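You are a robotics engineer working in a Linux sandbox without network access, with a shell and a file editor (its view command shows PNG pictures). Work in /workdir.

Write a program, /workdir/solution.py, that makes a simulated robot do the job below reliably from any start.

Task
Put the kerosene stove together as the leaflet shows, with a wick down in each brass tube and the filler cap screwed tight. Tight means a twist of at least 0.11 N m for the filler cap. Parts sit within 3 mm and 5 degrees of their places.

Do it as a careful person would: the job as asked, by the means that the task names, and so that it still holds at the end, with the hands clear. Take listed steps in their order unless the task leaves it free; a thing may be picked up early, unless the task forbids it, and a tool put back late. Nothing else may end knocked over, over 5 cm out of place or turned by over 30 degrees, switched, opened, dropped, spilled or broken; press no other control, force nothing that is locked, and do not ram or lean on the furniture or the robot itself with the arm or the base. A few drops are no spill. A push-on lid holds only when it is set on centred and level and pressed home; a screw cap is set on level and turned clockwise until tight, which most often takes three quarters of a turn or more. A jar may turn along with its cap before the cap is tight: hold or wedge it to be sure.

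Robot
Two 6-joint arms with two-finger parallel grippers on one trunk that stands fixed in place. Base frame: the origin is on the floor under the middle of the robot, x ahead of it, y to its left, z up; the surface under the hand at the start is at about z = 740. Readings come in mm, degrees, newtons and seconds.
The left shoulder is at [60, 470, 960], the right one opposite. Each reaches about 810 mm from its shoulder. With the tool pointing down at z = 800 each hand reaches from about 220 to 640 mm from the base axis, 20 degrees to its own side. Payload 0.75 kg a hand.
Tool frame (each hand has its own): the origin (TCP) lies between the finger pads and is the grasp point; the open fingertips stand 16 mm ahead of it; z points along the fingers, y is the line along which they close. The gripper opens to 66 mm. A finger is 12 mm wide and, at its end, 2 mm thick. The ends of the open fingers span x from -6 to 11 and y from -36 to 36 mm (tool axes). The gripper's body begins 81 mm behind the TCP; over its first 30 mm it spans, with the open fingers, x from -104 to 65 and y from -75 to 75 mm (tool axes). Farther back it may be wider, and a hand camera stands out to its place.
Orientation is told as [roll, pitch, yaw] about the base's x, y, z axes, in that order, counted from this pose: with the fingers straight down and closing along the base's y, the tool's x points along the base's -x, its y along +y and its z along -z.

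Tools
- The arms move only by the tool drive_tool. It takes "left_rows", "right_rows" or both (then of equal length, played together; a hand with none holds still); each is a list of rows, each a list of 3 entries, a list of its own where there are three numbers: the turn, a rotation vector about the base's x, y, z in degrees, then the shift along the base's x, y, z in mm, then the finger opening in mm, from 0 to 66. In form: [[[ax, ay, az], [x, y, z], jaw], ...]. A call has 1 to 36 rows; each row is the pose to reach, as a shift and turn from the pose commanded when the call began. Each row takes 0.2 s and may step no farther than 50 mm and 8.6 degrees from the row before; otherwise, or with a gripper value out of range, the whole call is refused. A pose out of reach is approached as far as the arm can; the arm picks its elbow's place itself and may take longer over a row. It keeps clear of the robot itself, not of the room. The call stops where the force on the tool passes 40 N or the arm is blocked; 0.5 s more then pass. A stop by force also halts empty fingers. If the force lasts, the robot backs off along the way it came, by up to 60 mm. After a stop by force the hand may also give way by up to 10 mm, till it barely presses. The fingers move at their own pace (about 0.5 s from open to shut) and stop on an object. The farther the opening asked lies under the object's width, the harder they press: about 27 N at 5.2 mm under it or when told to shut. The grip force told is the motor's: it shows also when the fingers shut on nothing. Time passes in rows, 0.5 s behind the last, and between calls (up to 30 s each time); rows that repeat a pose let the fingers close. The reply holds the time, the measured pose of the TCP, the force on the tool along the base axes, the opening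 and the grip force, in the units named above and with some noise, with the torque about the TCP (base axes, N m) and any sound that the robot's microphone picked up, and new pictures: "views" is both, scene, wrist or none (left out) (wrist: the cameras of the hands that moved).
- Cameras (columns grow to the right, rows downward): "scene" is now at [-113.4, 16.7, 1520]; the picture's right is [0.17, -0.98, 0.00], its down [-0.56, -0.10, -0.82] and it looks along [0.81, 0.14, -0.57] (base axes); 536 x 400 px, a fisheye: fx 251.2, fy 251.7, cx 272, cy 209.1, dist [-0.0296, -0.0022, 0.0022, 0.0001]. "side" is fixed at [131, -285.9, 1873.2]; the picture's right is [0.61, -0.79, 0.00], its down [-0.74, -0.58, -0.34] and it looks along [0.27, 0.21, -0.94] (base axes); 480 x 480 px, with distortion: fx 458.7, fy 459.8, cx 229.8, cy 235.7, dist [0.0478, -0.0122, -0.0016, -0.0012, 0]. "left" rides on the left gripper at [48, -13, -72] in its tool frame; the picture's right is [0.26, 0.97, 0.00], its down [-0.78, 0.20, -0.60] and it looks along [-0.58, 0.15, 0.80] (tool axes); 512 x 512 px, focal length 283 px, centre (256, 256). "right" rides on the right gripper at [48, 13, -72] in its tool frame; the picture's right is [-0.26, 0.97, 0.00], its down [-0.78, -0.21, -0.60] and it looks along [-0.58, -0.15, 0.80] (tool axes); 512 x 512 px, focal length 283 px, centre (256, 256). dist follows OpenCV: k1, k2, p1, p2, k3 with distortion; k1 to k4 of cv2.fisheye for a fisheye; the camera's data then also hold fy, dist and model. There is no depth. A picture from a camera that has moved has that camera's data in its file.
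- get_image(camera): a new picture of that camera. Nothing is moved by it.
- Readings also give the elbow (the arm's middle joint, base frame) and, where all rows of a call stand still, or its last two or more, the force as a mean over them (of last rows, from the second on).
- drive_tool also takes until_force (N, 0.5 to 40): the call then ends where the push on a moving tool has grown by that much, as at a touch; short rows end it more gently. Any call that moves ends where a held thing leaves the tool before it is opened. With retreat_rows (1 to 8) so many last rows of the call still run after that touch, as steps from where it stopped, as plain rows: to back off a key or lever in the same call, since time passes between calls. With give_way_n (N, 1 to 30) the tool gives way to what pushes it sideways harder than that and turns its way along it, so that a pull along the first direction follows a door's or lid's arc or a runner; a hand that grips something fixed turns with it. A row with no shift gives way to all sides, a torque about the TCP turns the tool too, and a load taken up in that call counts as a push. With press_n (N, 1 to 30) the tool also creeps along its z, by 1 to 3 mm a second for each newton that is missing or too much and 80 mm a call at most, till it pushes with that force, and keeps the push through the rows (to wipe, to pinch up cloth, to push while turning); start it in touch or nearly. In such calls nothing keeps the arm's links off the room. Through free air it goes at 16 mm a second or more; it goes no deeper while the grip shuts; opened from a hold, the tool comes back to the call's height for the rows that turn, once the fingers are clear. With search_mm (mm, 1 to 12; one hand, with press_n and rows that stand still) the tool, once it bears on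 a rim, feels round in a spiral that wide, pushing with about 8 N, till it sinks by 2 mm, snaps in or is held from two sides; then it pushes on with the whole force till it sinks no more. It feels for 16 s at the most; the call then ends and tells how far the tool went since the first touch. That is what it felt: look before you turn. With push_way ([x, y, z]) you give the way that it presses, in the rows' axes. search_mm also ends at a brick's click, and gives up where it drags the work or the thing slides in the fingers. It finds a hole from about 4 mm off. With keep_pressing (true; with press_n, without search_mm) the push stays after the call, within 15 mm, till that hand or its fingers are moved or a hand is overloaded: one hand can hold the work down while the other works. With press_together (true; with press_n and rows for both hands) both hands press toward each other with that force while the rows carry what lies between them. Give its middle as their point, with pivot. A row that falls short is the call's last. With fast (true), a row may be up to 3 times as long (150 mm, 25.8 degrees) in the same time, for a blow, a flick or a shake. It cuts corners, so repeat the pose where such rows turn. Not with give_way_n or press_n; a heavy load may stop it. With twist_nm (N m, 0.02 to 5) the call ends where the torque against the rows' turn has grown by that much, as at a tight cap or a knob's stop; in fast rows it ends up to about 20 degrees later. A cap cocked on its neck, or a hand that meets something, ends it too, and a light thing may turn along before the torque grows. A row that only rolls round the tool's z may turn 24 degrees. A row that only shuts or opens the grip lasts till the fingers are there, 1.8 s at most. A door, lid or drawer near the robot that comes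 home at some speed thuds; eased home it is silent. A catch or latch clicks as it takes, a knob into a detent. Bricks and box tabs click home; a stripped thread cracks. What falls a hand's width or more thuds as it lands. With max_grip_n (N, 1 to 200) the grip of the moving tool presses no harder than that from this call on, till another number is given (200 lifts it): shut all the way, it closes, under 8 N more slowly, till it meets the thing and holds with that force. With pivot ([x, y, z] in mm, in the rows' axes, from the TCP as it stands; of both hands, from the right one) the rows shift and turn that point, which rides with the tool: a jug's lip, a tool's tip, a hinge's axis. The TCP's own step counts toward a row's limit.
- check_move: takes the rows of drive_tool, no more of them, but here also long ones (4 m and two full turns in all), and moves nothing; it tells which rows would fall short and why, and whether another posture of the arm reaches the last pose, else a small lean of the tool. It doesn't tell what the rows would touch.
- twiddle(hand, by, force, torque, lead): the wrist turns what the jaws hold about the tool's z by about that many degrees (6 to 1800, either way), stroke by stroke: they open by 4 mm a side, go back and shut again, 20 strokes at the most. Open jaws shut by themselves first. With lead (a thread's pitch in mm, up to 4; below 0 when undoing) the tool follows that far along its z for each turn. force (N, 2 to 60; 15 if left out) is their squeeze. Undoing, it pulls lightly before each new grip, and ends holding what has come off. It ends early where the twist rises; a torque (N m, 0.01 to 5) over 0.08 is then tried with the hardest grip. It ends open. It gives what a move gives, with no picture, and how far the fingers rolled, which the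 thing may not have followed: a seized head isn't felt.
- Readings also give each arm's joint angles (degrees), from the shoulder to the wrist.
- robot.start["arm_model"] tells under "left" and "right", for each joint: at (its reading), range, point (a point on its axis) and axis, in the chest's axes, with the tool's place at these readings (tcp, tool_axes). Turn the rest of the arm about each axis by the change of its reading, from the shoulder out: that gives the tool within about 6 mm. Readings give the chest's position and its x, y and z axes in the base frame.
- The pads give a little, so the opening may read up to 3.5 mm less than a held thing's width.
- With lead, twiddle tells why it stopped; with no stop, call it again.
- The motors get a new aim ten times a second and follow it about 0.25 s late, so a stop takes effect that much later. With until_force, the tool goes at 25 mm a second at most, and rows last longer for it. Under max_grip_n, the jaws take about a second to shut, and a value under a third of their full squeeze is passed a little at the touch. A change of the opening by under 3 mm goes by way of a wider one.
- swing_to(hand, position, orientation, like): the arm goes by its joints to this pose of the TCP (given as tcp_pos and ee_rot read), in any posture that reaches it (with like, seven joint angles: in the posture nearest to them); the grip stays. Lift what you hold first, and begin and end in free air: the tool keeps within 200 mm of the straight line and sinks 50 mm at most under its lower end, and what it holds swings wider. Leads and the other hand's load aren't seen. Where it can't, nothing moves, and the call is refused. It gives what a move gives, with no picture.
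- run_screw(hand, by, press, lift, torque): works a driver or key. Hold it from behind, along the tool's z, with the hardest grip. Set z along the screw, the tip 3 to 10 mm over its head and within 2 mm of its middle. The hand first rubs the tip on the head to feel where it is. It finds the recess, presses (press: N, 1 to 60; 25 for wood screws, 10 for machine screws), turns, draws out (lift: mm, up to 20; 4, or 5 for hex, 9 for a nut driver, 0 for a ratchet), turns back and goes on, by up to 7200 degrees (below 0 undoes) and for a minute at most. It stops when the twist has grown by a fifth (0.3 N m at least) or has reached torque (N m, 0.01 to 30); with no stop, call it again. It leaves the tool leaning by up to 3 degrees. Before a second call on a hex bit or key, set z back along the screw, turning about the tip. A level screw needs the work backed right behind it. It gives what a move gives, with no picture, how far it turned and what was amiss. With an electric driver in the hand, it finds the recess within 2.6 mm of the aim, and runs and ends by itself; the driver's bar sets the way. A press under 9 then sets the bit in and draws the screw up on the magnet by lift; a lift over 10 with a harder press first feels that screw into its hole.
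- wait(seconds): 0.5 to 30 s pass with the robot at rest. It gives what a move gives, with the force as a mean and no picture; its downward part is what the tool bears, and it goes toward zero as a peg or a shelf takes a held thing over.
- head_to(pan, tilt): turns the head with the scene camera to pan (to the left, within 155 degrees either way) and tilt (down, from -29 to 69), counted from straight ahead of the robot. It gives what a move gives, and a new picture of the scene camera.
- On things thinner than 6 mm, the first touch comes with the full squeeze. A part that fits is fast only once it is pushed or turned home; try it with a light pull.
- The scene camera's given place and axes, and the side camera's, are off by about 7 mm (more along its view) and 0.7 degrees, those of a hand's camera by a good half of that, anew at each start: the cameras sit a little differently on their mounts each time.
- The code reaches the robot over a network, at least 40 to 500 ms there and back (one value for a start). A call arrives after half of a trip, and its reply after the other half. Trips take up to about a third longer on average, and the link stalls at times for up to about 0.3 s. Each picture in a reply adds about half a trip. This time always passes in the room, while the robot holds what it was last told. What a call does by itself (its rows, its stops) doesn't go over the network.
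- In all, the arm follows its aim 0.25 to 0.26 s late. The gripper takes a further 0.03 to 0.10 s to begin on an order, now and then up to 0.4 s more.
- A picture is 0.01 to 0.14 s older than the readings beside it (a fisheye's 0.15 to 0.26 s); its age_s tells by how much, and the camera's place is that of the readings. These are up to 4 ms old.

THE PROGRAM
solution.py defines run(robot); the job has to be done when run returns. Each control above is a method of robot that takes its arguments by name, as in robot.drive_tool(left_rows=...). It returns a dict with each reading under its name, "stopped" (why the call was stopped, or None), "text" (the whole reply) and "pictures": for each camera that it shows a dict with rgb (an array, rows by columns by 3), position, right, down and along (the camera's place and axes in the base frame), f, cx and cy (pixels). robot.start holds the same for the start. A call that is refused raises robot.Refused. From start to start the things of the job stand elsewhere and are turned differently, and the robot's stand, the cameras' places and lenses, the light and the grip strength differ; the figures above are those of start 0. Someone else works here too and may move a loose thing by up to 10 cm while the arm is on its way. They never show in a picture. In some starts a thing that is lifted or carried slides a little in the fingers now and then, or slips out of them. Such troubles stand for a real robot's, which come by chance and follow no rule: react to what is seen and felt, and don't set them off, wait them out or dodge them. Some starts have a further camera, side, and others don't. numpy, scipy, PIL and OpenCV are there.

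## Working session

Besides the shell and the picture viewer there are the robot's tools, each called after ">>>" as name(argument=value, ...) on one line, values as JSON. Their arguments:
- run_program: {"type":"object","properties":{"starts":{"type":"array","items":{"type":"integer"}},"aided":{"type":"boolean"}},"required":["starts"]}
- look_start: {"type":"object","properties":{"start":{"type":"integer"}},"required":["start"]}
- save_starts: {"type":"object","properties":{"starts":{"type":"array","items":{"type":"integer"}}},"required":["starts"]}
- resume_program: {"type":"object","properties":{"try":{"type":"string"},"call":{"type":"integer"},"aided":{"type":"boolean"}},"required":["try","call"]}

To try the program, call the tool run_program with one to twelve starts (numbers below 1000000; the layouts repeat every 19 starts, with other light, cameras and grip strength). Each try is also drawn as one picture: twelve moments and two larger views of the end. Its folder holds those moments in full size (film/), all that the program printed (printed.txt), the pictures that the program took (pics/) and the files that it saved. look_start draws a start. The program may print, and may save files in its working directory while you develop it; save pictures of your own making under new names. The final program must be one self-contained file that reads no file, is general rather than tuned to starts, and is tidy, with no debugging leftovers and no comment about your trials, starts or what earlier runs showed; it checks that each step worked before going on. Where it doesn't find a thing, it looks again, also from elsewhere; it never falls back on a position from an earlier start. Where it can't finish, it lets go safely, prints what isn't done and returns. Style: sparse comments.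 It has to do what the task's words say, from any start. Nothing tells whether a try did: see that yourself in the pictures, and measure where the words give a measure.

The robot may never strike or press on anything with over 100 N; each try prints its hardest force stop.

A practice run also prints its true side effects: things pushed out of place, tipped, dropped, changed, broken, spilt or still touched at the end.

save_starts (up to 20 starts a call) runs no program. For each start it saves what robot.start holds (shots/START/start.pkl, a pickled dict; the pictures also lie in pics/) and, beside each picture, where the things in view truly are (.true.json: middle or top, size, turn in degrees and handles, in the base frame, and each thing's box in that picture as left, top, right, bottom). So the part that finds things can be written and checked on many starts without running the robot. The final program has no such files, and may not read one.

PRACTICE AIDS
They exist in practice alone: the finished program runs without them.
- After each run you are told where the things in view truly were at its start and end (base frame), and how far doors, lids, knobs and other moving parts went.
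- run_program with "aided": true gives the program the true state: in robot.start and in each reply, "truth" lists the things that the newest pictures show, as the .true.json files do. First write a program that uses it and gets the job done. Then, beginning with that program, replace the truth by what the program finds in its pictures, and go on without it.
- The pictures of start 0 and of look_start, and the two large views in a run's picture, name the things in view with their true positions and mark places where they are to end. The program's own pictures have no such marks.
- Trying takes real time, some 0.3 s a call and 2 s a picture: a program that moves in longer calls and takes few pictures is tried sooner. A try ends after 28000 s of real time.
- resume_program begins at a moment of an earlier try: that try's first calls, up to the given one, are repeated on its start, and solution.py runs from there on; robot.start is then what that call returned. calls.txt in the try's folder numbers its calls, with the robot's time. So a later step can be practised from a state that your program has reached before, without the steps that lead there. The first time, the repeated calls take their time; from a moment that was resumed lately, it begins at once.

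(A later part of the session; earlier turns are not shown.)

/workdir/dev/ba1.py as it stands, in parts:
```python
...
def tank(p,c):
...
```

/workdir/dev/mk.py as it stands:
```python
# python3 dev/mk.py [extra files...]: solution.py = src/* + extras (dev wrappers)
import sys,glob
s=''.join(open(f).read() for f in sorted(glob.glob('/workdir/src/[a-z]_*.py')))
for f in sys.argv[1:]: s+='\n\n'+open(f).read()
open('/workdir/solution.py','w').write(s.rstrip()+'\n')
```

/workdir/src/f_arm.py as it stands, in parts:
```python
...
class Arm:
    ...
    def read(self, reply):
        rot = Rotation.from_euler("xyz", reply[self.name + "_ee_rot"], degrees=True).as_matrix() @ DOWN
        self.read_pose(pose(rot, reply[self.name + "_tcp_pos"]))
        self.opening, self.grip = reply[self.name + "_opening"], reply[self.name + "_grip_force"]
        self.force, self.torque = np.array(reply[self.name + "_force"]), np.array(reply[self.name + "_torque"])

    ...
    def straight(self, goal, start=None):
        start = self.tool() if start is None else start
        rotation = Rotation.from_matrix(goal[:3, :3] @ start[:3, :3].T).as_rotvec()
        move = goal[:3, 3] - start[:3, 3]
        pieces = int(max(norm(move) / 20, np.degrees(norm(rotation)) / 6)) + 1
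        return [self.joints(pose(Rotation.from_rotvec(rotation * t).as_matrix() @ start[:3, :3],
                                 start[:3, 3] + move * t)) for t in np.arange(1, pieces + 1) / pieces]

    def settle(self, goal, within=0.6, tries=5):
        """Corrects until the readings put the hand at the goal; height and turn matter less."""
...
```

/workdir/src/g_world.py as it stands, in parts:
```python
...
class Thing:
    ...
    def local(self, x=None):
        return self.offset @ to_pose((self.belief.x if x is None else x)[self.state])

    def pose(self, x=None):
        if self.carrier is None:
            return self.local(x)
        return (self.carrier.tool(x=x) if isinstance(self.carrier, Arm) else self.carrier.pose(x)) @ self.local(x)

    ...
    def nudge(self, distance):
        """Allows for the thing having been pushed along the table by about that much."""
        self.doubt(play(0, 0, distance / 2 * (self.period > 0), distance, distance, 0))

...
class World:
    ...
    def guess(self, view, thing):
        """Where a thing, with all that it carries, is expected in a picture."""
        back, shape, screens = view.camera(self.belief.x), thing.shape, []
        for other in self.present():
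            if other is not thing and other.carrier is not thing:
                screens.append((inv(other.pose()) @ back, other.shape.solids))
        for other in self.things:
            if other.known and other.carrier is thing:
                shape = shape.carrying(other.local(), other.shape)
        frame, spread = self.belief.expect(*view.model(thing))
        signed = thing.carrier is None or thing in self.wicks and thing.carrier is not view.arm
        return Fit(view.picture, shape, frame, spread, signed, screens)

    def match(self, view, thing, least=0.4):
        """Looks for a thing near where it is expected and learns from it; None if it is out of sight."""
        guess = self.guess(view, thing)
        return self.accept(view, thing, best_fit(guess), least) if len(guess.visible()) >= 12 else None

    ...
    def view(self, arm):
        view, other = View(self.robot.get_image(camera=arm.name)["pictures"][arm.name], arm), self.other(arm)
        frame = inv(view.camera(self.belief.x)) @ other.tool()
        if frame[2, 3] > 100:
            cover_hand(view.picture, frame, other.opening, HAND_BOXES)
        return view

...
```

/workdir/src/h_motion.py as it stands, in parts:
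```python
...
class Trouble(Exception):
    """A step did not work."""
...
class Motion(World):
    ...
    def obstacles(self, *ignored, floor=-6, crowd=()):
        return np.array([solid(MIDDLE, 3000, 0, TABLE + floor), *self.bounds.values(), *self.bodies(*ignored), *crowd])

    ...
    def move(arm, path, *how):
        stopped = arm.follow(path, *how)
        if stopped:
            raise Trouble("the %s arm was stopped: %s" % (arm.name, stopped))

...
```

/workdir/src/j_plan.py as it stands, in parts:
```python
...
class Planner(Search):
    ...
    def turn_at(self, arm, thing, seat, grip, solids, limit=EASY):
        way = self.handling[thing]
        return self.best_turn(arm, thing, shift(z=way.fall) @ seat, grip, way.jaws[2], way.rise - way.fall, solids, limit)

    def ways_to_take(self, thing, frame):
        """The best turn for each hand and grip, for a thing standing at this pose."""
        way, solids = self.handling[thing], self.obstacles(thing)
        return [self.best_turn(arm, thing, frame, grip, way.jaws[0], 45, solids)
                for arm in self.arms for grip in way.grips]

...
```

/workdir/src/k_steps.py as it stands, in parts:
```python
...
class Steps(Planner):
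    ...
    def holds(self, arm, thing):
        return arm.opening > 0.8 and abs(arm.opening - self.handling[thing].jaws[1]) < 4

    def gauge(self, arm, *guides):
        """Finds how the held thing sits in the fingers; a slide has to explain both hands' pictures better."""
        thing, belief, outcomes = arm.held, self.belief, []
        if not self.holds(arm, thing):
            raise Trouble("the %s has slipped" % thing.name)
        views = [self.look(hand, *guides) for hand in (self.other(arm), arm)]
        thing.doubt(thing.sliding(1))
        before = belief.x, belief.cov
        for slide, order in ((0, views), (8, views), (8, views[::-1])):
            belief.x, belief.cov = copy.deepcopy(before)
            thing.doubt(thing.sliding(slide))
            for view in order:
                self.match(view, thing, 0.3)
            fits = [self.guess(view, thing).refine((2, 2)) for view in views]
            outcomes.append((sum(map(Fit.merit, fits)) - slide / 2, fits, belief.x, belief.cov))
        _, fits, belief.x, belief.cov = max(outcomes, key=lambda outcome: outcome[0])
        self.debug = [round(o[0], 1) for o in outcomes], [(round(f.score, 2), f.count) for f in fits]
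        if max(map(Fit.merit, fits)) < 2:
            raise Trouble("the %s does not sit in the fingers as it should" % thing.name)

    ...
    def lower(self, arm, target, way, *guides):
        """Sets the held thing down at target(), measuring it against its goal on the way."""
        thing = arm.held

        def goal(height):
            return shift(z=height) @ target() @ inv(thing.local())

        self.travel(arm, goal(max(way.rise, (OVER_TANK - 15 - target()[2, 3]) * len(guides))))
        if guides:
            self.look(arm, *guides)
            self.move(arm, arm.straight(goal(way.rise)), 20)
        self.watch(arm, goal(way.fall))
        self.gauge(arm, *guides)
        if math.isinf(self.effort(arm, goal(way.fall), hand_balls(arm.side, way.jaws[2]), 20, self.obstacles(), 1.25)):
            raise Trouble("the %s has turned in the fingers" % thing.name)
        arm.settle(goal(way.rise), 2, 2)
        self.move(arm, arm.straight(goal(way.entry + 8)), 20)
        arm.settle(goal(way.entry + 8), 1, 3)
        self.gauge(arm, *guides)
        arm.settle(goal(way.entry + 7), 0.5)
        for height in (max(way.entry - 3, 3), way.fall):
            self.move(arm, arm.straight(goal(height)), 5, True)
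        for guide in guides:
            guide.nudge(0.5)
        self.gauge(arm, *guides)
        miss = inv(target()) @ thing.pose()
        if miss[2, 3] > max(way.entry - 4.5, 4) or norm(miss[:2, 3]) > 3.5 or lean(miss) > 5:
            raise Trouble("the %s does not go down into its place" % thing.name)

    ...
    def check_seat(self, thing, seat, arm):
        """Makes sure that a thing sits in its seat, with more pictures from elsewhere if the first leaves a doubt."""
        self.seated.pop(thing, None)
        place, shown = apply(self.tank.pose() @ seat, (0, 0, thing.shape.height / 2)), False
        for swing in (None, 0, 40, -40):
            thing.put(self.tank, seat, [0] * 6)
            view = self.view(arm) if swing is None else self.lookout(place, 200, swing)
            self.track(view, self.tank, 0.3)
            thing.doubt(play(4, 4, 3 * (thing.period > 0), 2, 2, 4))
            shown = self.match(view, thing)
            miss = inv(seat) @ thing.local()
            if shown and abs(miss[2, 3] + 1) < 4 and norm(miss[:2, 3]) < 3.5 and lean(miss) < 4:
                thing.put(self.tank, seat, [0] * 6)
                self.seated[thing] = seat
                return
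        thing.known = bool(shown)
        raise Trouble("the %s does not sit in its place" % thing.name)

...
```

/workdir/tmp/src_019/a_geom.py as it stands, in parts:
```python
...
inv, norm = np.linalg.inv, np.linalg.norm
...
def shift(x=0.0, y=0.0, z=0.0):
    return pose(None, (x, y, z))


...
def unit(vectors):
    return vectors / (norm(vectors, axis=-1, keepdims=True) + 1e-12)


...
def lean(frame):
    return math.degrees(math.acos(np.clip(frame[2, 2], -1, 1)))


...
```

```bash
cd /workdir; cat dev/p6.py; ls dev tmp
```

```text
REC=[]
_send=Arm.send
def send(a,aims,**k):
    r=_send(a,aims,**k)
    if not r: REC.append((a.name,solve(a.shoulder,a.aim),a.q.copy(),a.force,a.torque,a.band.copy()))
    return r
Arm.send=send
class Done(Exception): pass
_lower=Job.lower
def lower(self,arm,target,way,*guides):
    if not guides: return _lower(self,arm,target,way)
    thing=arm.held; out=[]
    def goal(h): return shift(z=h)@target()@inv(thing.local())
    def rel(): return inv(shift(*target()[:3,3]))@thing.pose()
    self.travel(arm,goal(max(way.rise,(OVER_TANK-15-target()[2,3])))); self.look(arm,*guides); self.move(arm,arm.straight(goal(way.rise)),20)
    self.watch(arm,goal(way.fall)); self.gauge(arm,*guides)
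    inw=unit((arm.shoulder-target()[:3,3])*(1,1,0)); tan=np.cross((0,0,1),inw)
    S=lambda r,t:shift(*(r*inw+t*tan))
    def st(): p=rel()[:3,3]; return '(%.1f %.1f z%.1f F %.0f %.0f %.0f)'%(p@inw,p@tan,p[2]-way.entry,arm.force@inw,arm.force@tan,arm.force[2])
    offs=[(1,0),(0,0),(-1,0),(2,0),(1,1.5),(1,-1.5),(0,1.5),(0,-1.5),(-2,0),(3,0),(0.5,0),(-0.5,0),(1.5,0),(0,0),(1,0)]
    if thing is self.cap: offs=[(1,0),(0,0),(-1,0),(2,0),(0,1.5),(0,-1.5),(1,0)]
    for r,t in offs:
        self.move(arm,arm.straight(goal(way.entry+8)),10); arm.settle(goal(way.entry+8),1,3); self.gauge(arm,*guides)
        arm.settle(S(r,t)@goal(way.entry+7),0.5); o=st()
        for h in (way.entry-3,way.fall): self.move(arm,arm.straight(S(r,t)@goal(h)),5,True); o+=st()
        k=0
        for dr,dt in ((1.5,0),(1.5,1.5),(1.5,-1.5),(3,0),(-1.5,0)):
            if rel()[2,3]<max(way.entry-7,2): break
            self.move(arm,arm.straight(S(r+dr,t+dt)@goal(way.fall)),5,True); o+=' W'+st(); k+=1
        self.tank.nudge(0.7); LOG('EXP',thing.name,arm.name,'t%.0f'%(180-lean(arm.tool())),'d%.0f'%norm(arm.tool()[:2,3]-arm.shoulder[:2]),r,t,'k%d'%k,o,'tank',self.tank.place[:2])
    pickle.dump(REC,open('rec.pkl','wb'))
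    if thing is not self.cap: raise Done()
    self.gauge(arm,*guides)
Job.lower=lower
Job.tighten=lambda self:self.advance([self.cap])
dev:
ba0.py
ba1.py
ba2.py
ba3.py
ba4.py
ba5.py
ba6.py
ba7.py
collect.py
explore_base.py
fing.py
fing2.py
fing3.py
fr.py
hough.py
hyst.py
kin.py
kin0.py
lay.py
lg.sh
lib.py
mk.py
mont.py
p1.py
p2.py
p3.py
p4.py
p5.py
p6.py
simplan.py
trace.py
util.py
vv.py

tmp:
a.png
ba0.pkl
ba1.pkl
ba2.pkl
ba7.pkl
fing0.pkl
fing2.pkl
g1.py
g1s.txt
g1u.txt
leaf.png
m.png
m0.png
m1.png
m_left.png
m_right.png
o0.txt
o1.txt
s0.txt
s1.txt
slides.py
src_019
src_v0
sw.py
t1.py
t10.py
t11.py
t12.py
t13.py
t14.py
t15.py
t2.py
t3.pkl
t3.py
t4.py
t5.py
t6.py
t7.py
t8.py
t9.py
```

```bash
cd /workdir; python3 - <<'E'
import glob,re,collections
d=collections.defaultdict(list)
for f in glob.glob('runs/019_*/log.txt')+glob.glob('runs/021_*/log.txt')+glob.glob('runs/022_*/log.txt'):
    L=open(f).read().split('\n')
    for i,l in enumerate(L):
        if '= check_seat' in l:
            m=re.search(r'see (.*) (ok|NO) ([\d.]+)/(\d+) n(\d+)',L[i-1])
            if m: d[m.group(1)].append((float(m.group(3)),int(m.group(5))))
for k,v in d.items(): print(k,len(v),sorted(v)[:14])
E
```

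```text
filler cap 31 [(0.56, 50), (0.77, 54), (0.78, 54), (0.78, 54), (0.79, 54), (0.8, 53), (0.8, 53), (0.8, 54), (0.8, 54), (0.81, 53), (0.81, 54), (0.81, 54), (0.82, 54), (0.83, 53)]
wick 67 [(0.39, 17), (0.46, 19), (0.48, 19), (0.52, 19), (0.56, 19), (0.65, 19), (0.68, 19), (0.7, 19), (0.7, 20), (0.71, 19), (0.73, 19), (0.74, 19), (0.75, 19), (0.76, 20)]
narrow sleeve 9 [(0.6, 74), (0.65, 67), (0.65, 70), (0.67, 80), (0.68, 61), (0.68, 65), (0.72, 65), (0.73, 67), (0.75, 73)]
wide sleeve 8 [(0.54, 105), (0.54, 133), (0.54, 139), (0.58, 132), (0.64, 138), (0.67, 127), (0.7, 104), (0.81, 103)]
heat shield 8 [(0.61, 151), (0.67, 151), (0.68, 144), (0.69, 153), (0.7, 152), (0.71, 155), (0.71, 174), (0.75, 177)]
pan support 8 [(0.63, 213), (0.65, 213), (0.67, 209), (0.69, 213), (0.7, 186), (0.71, 210), (0.73, 205), (0.75, 191)]
```

```bash
cd /workdir; for f in runs/018_* runs/019_* runs/021_*; do echo "$f: $(grep -E 'TAKE|SET_ASIDE|TOW|TROUBLE' $f/log.txt | sed -E 's/^\[[0-9]+\] //; s/<[0-9.]+ (.)[a-z]+ t([0-9]+) a[0-9]+>/\1\2/; s/\[.*//; s/TAKE //; s/ sleeve//; s/filler //; s/heat //; s/pan //' | tr '\n' ';' | cut -c1-420)"; done; cat dev/simplan.py
```

```text
runs/018_start0: cap r10;wick r25;wick r35;wick r25;wick r15;wick r35;wick r15;narrow r0;wide l0;SET_ASIDE left ;wide r0;shield r45;TROUBLE in set_in the shield does not go down into its place;TROUBLE in set_in the shield does not go down into its place;support r0;
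runs/018_start14: cap r10;wick l35;wick l25;wick r35;wick l45;wick l35;wick l25;narrow r15;TROUBLE in take the wick block has been moved;narrow r15;TROUBLE in take the narrow is not where it was;narrow r15;wide l35;shield l35;TROUBLE in take the shield is not where it was;shield l35;support r0;TROUBLE in set_in the tank is not where it was;TROUBLE in set_in the tank is not where it was;TROUBLE in set_in the tank is not where it was;TR
runs/018_start17: TOW ;cap r10;TOW ;wick l45;wick r35;wick r35;wick l45;wick r45;wick r25;narrow r0;wide l45;shield l45;TROUBLE in check_seat the shield does not sit right;shield r0;TROUBLE in take the tank is not where it was;TROUBLE in find the tank is nowhere to be seen;TROUBLE in find the tank is nowhere to be seen;TROUBLE in find the tank is nowhere to be seen;TROUBLE in find the tank is nowhere to be seen;TROUBLE in find the tan
runs/018_start8: cap r0;wick l35;TROUBLE in set_in the wick does not go down into its place;TROUBLE in set_in the wick does not go down into its place;wick l35;TROUBLE in set_in the wick does not go down into its place;wick l35;TROUBLE in set_in the wick does not go down into its place;wick l35;TROUBLE in set_in the wick does not go down into its place;wick l25;wick l25;narrow r25;wide l35;TROUBLE in set_in the wide does not go down 
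runs/019_start12: cap l10;TROUBLE in set_in the left arm was stopped: stopped in row 18 (left hand): the held thing left the tool; the commanded pose is now the measured one;cap l10;wick l35;wick l25;wick l35;TROUBLE in set_in the wick does not go down into its place;TROUBLE in set_in the wick does not go down into its place;TROUBLE in set_in the wick does not go down into its place;TROUBLE in set_in the wick does not go down into its
runs/019_start15: cap r0;wick r25;wick l25;wick r35;wick l25;wick r25;wick l35;narrow r0;wide l35;TROUBLE in set_in the wide does not go down into its place;shield l35;support r0;
runs/019_start18: cap r20;TROUBLE in set_in the cap does not go down into its place;wick l45;wick l45;TROUBLE in set_in the wick does not go down into its place;TROUBLE in set_in the wick does not go down into its place;TROUBLE in set_in the wick does not go down into its place;TOW ;wick l45;wick l45;wick l45;TROUBLE in set_in the wick does not go down into its place;TROUBLE in set_in the wick does not go down into its place;wick l45;
runs/019_start20: cap l30;wick r35;wick l45;wick r35;wick l45;wick r25;wick r25;narrow r15;wide l0;SET_ASIDE left ;wide r15;shield l0;SET_ASIDE left ;shield r0;support r0;
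runs/019_start21: cap l20;wick l45;wick l25;wick l45;wick l35;wick l35;wick l25;narrow r35;wide l35;TROUBLE in set_in the wide does not go down into its place;SET_ASIDE left ;wide l35;TROUBLE in take the wide is not where it was;wide r35;shield l35;TROUBLE in set_in the shield does not go down into its place;TROUBLE in set_in the shield does not go down into its place;TROUBLE in set_in the shield does not go down into its place;TROUBL
runs/019_start23: cap l30;TROUBLE in set_in the cap does not go down into its place;TROUBLE in set_in the cap does not go down into its place;TOW ;wick l35;TROUBLE in set_in the wick does not go down into its place;wick l35;wick l15;wick l25;wick l25;wick l15;narrow r35;wide l25;shield l25;support r25;
runs/019_start24: cap r20;wick r45;TROUBLE in check_hold the wick does not sit in the fingers as it should;wick r35;wick r45;wick l45;wick l45;wick l35;TROUBLE in set_in the wick does not go down into its place;narrow r15;wide l0;SET_ASIDE left ;wide r15;shield l0;SET_ASIDE left ;shield r0;support r0;
runs/019_start26: cap r0;TROUBLE in take the cap is not where it was;cap r0;TOW ;wick l45;TROUBLE in set_in the wick does not go down into its place;wick l45;TROUBLE in set_in the wick does not go down into its place;wick l45;TROUBLE in set_in the wick does not go down into its place;wick l45;TROUBLE in set_in the wick does not go down into its place;TROUBLE in set_in the wick does not go down into its place;TROUBLE in set_in the wick
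runs/019_start29: cap l30;TROUBLE in set_in the cap does not go down into its place;wick r35;TROUBLE in set_in the wick does not go down into its place;wick r35;wick r25;wick r45;wick r35;wick l45;narrow r25;wide l0;SET_ASIDE left ;wide r25;TROUBLE in set_in the wide does not go down into its place;shield l25;SET_ASIDE left ;shield r25;TROUBLE in check_hold the shield does not sit in the fingers as it should;support r25;
runs/019_start3: cap l0;SET_ASIDE left ;cap r0;wick r35;wick r35;wick r25;wick r25;wick r15;wick r15;narrow r25;wide l0;SET_ASIDE left ;wide r25;TROUBLE in check_seat the wide does not sit right;wide r35;TROUBLE in set_in the wide does not go down into its place;TROUBLE in set_in the wide does not go down into its place;TROUBLE in set_in the wide does not go down into its place;TROUBLE in set_in the wide does not go down into its pla
runs/019_start6: cap l0;TROUBLE in take the left arm was stopped: stopped in row 7 (left hand): the held thing left the tool; the commanded pose is now the measured one;cap l0;SET_ASIDE left ;cap r0;wick r15;wick r35;wick r15;wick r25;wick r25;wick r25;narrow r15;wide l0;SET_ASIDE left ;wide r0;shield l0;SET_ASIDE left ;shield r0;support r0;
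runs/019_start9: cap l20;wick r35;wick l45;TROUBLE in set_in the wick does not go down into its place;TROUBLE in set_in the wick does not go down into its place;wick l45;wick r45;TROUBLE in set_in the wick does not go down into its place;TROUBLE in set_in the wick does not go down into its place;TROUBLE in set_in the wick does not go down into its place;TROUBLE in set_in the wick does not go down into its place;TROUBLE in set_in the 
runs/021_start12: cap l10;TROUBLE in set_in the cap does not go down into its place;TROUBLE in set_in the cap does not go down into its place;TROUBLE in set_in the cap does not go down into its place;wick l35;wick l25;wick l35;TROUBLE in set_in the wick does not go down into its place;TROUBLE in set_in the wick does not go down into its place;wick l35;TROUBLE in gauge the wick does not sit in the fingers as it should;TROUBLE in set_in
runs/021_start26: cap r0;TROUBLE in gauge the cap does not sit in the fingers as it should;TROUBLE in gauge the cap does not sit in the fingers as it should;TROUBLE in gauge the cap does not sit in the fingers as it should;TROUBLE in gauge the cap does not sit in the fingers as it should;TROUBLE in gauge the cap does not sit in the fingers as it should;TROUBLE in gauge the cap does not sit in the fingers as it should;TROUBLE in gauge 
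runs/021_start3: TROUBLE in calibrate the left arm cannot look there;TROUBLE in calibrate the left arm cannot look there;TROUBLE in calibrate the left arm cannot look there;TROUBLE in calibrate the left arm cannot look there;TROUBLE in calibrate the left arm cannot look there;TROUBLE in calibrate the left arm cannot look there;TROUBLE in calibrate the left arm cannot look there;TROUBLE in calibrate the left arm cannot look there;
runs/021_start9: cap l20;TROUBLE in gauge the cap does not sit in the fingers as it should;TROUBLE in gauge the cap does not sit in the fingers as it should;TROUBLE in gauge the cap does not sit in the fingers as it should;TROUBLE in gauge the cap does not sit in the fingers as it should;TROUBLE in gauge the cap does not sit in the fingers as it should;TROUBLE in gauge the cap does not sit in the fingers as it should;TROUBLE in set_i
exec(open('/workdir/dev/lib.py').read())
sys.path.insert(0,'/workdir/dev'); import lay
def D(c): return '%s%.0f'%(c.arm.name[0],180-lean(c.grip))
class Sim(Job):
    o=''
    def take(W,th,c): W.o+=D(c); th.put(c.arm,inv(spin(c.angle)@c.grip),[0]*6); c.arm.held=th
    def set_in(W,arm,seat,angle):
        th=arm.held; way=W.handling[th]; g=lambda h:shift(z=h)@W.tank.pose()@seat@spin(angle)@inv(th.local()); o=W.other(arm)
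        o.q=o.joints(pointing((330,-o.side*520,1080),0,10)); arm.q=arm.joints(g(way.rise)); W.watch(arm,g(way.fall)); T=o.tool(); e=(T@o.camera())[:3,3]-(g(way.fall)@th.local())[:3,3]
        W.o+='[%.0f %.1f t%.0f] '%(norm(e),abs(unit(e[:2])@g(0)[:2,1]),180-lean(T)); W.park(o); W.park(arm); th.put(W.tank,seat,[0]*6); arm.held=None; W.seated[th]=seat
    def set_aside(W,arm,spot): W.o+='S>'; arm.held.stand(spot,1); arm.held=None
    def screw(W,c,l): W.o+='(%s/%d) '%(D(c),l)
    def tow(W,seat,arms):
        p=W.haul(seat,arms)
        if p:
            F=W.tank.pose()
            for _ in range(10): F=towed(F,p[1],p[2]/10)
            W.tank.stand(F,1); W.o+='TOW%.0f '%norm(p[2])
        return bool(p)
    def move(W,arm,path,*h): arm.q=path[-1]
    def survey(W): return True
    def recover(W): pass
    def withdraw(W): pass
    def persist(W,step): W.o+='| '; Job.persist(W,step)
def setup(n,seed=None,which='tank'):
    W=Sim(FakeRobot(n)); W.robot.Refused=KeyError; tr={NAMES[k]:truepose(t) for k,t in lay.truth(n).items() if k in NAMES}
    for k,T in tr.items(): getattr(W,k).stand(T,1)
    W.fence()
    if seed is not None:
        rng=np.random.default_rng(seed); th=getattr(W,which); T=th.pose()
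        for _ in range(200):
            F=shift(*polar(rng.uniform(50,100),rng.uniform(0,360)))@T@spin(rng.uniform(-20,20))
            if room_for(th,F,W.bodies(th)+list(W.bounds.values()))>8 and F[0,3]>240: th.stand(F,1); break
    return W
if __name__=='__main__':
    import io,contextlib
    for n in range(int(sys.argv[1]),19,2):
        for which in (sys.argv[2:] or [None]):
            t=time.time(); W=setup(n,n*100+len(which) if which else None,which); p=getattr(W,which or 'tank').place
            with contextlib.redirect_stdout(io.StringIO()) as b: W.work()
            print('%2d'%n,which or '','(%.0f,%.0f)'%tuple(p[:2]),W.o,round(time.time()-t),'' if 'together' in b.getvalue() else b.getvalue().split('\n')[0],flush=True)
```

```bash
cd /workdir; python3 - <<'E'
import re
def sub(f,a,b):
    s=open('src/'+f).read(); assert s.count(a)==1,(f,a,s.count(a)); open('src/'+f,'w').write(s.replace(a,b))
sub('g_world.py','thing in self.wicks and thing.carrier is not view.arm','thing in self.wicks and thing.carrier not in self.arms')
sub('k_steps.py','''        self.debug = [round(o[0], 1) for o in outcomes], [(round(f.score, 2), f.count) for f in fits]
''','')
sub('k_steps.py','''        thing = arm.held

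        def goal(height):
            return shift(z=height) @ target() @ inv(thing.local())

''','''        thing, inward = arm.held, unit((arm.shoulder - target()[:3, 3])[:2]) * len(guides)

        def goal(height, nearer=0.0):
            return shift(*nearer * inward, height) @ target() @ inv(thing.local())

        def miss():
            return inv(target()) @ thing.pose()

''')
sub('k_steps.py','''        arm.settle(goal(way.entry + 7), 0.5)
        for height in (max(way.entry - 3, 3), way.fall):
            self.move(arm, arm.straight(goal(height)), 5, True)
        for guide in guides:
            guide.nudge(0.5)
        self.gauge(arm, *guides)
        miss = inv(target()) @ thing.pose()
        if miss[2, 3] > max(way.entry - 4.5, 4) or norm(miss[:2, 3]) > 3.5 or lean(miss) > 5:
''','''        # Pushing down bends the arm outward, so only a miss toward the shoulder slides into the opening.
        arm.settle(goal(way.entry + 7, 1), 0.5)
        self.move(arm, arm.straight(goal(max(way.entry - 3, 3), 1)), 5, True)
        for nearer in (1, 2.5, 4)[:1 + 2 * len(guides)]:
            self.move(arm, arm.straight(goal(way.fall, nearer)), 5, True)
            if miss()[2, 3] < max(way.entry - 7, 1.8):
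                break
        for guide in guides:
            guide.nudge(0.5)
        if thing is self.cap and guides and miss()[2, 3] < 4.5:
            return  # the thread may have caught it, and lifting it again would tip the tank
        self.gauge(arm, *guides)
        if miss()[2, 3] > max(way.entry - 4.5, 4) or norm(miss()[:2, 3]) > 3.5 or lean(miss()) > 5:
''')
sub('k_steps.py','shown = self.match(view, thing)\n','shown = self.match(view, thing, 0.5)\n')
sub('k_steps.py','''        if not self.holds(arm, thing):
            raise Trouble("the fingers missed the %s" % thing.name)
''','''        if not self.holds(arm, thing):
            thing.known = False
            raise Trouble("the fingers missed the %s" % thing.name)
''')
sub('j_plan.py','''        way, solids = self.handling[thing], self.obstacles(thing)
        return [self.turn_at(arm, thing, self.tank.pose() @ seat, grip, solids)
                for arm in self.arms for grip in way.grips]''','''        frame, solids = self.tank.pose() @ seat, self.obstacles(thing)
        return [self.turn_at(arm, thing, frame, grip, solids) for arm in self.arms for grip in self.handling[thing].grips]''')
E
grep -n "def find" -A14 src/i_search.py | head -5
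```

```text
62:    def find(self, thing, overview=None):
63-        """Takes a close look at each place that the head's camera, and then a hand's, suggests."""
64-        thing.known = False
65-        spots = [np.array([x, y, TABLE]) for y in (0, -250, 250, -480, 480) for x in (380, 580)]
66-        for spot in [None] + spots:
```

```bash
cd /workdir; sed -i 's/^            thing.known = False\n            raise Trouble("the fingers missed the %s"/X/' src/k_steps.py; python3 - <<'E'
def sub(f,a,b):
    s=open('src/'+f).read(); assert s.count(a)==1,(f,a,s.count(a)); open('src/'+f,'w').write(s.replace(a,b))
sub('k_steps.py','''            thing.known = False
            raise Trouble("the fingers missed the %s"''','''            (self.block if thing.carrier is self.block else thing).known = False
            raise Trouble("the fingers missed the %s"''')
E
python3 dev/mk.py dev/trace.py; python3 -m pyflakes solution.py 2>/dev/null | head; python3 -c "import solution" ; rm -f log.txt snaps.pkl; timeout 500 python3 dev/simplan.py 0 2>&1 | head -3
```

```text
 0  (490,-139) | | r10[280 1.0 t35] (r20/60) | r35[262 1.0 t35] r35[262 0.9 t35] r25[287 1.0 t35] r25[287 1.0 t35] r35[287 1.0 t35] r15[312 1.0 t35] | r15[302 0.9 t35] | l0S>r0[280 0.8 t35] | l0S>r0[392 0.7 t35] | r0[311 0.9 t35]  66 
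 2  (498,-13) | | l20[280 1.0 t35] (l30/60) | l35[262 0.9 t35] l45[262 1.0 t35] l35[262 0.9 t35] l35[287 1.0 t35] l35[262 1.0 t35] l25[287 1.0 t35] | r35[278 0.9 t35] | l35[280 1.0 t35] | l35[318 0.9 t35] | r25[311 0.9 t35]  27 
 4  (524,-48) | | r0S>l30[305 0.9 t35] TOW70 (l20/50) | l35[287 1.0 t35] l35[287 1.0 t35] l25[287 1.0 t35] l25[287 1.0 t35] l15[287 1.0 t35] l25[287 1.0 t35] | r25[278 1.0 t35] | l35[355 1.0 t35] | l35[318 0.9 t35] | r25[336 1.0 t35]  34 
```

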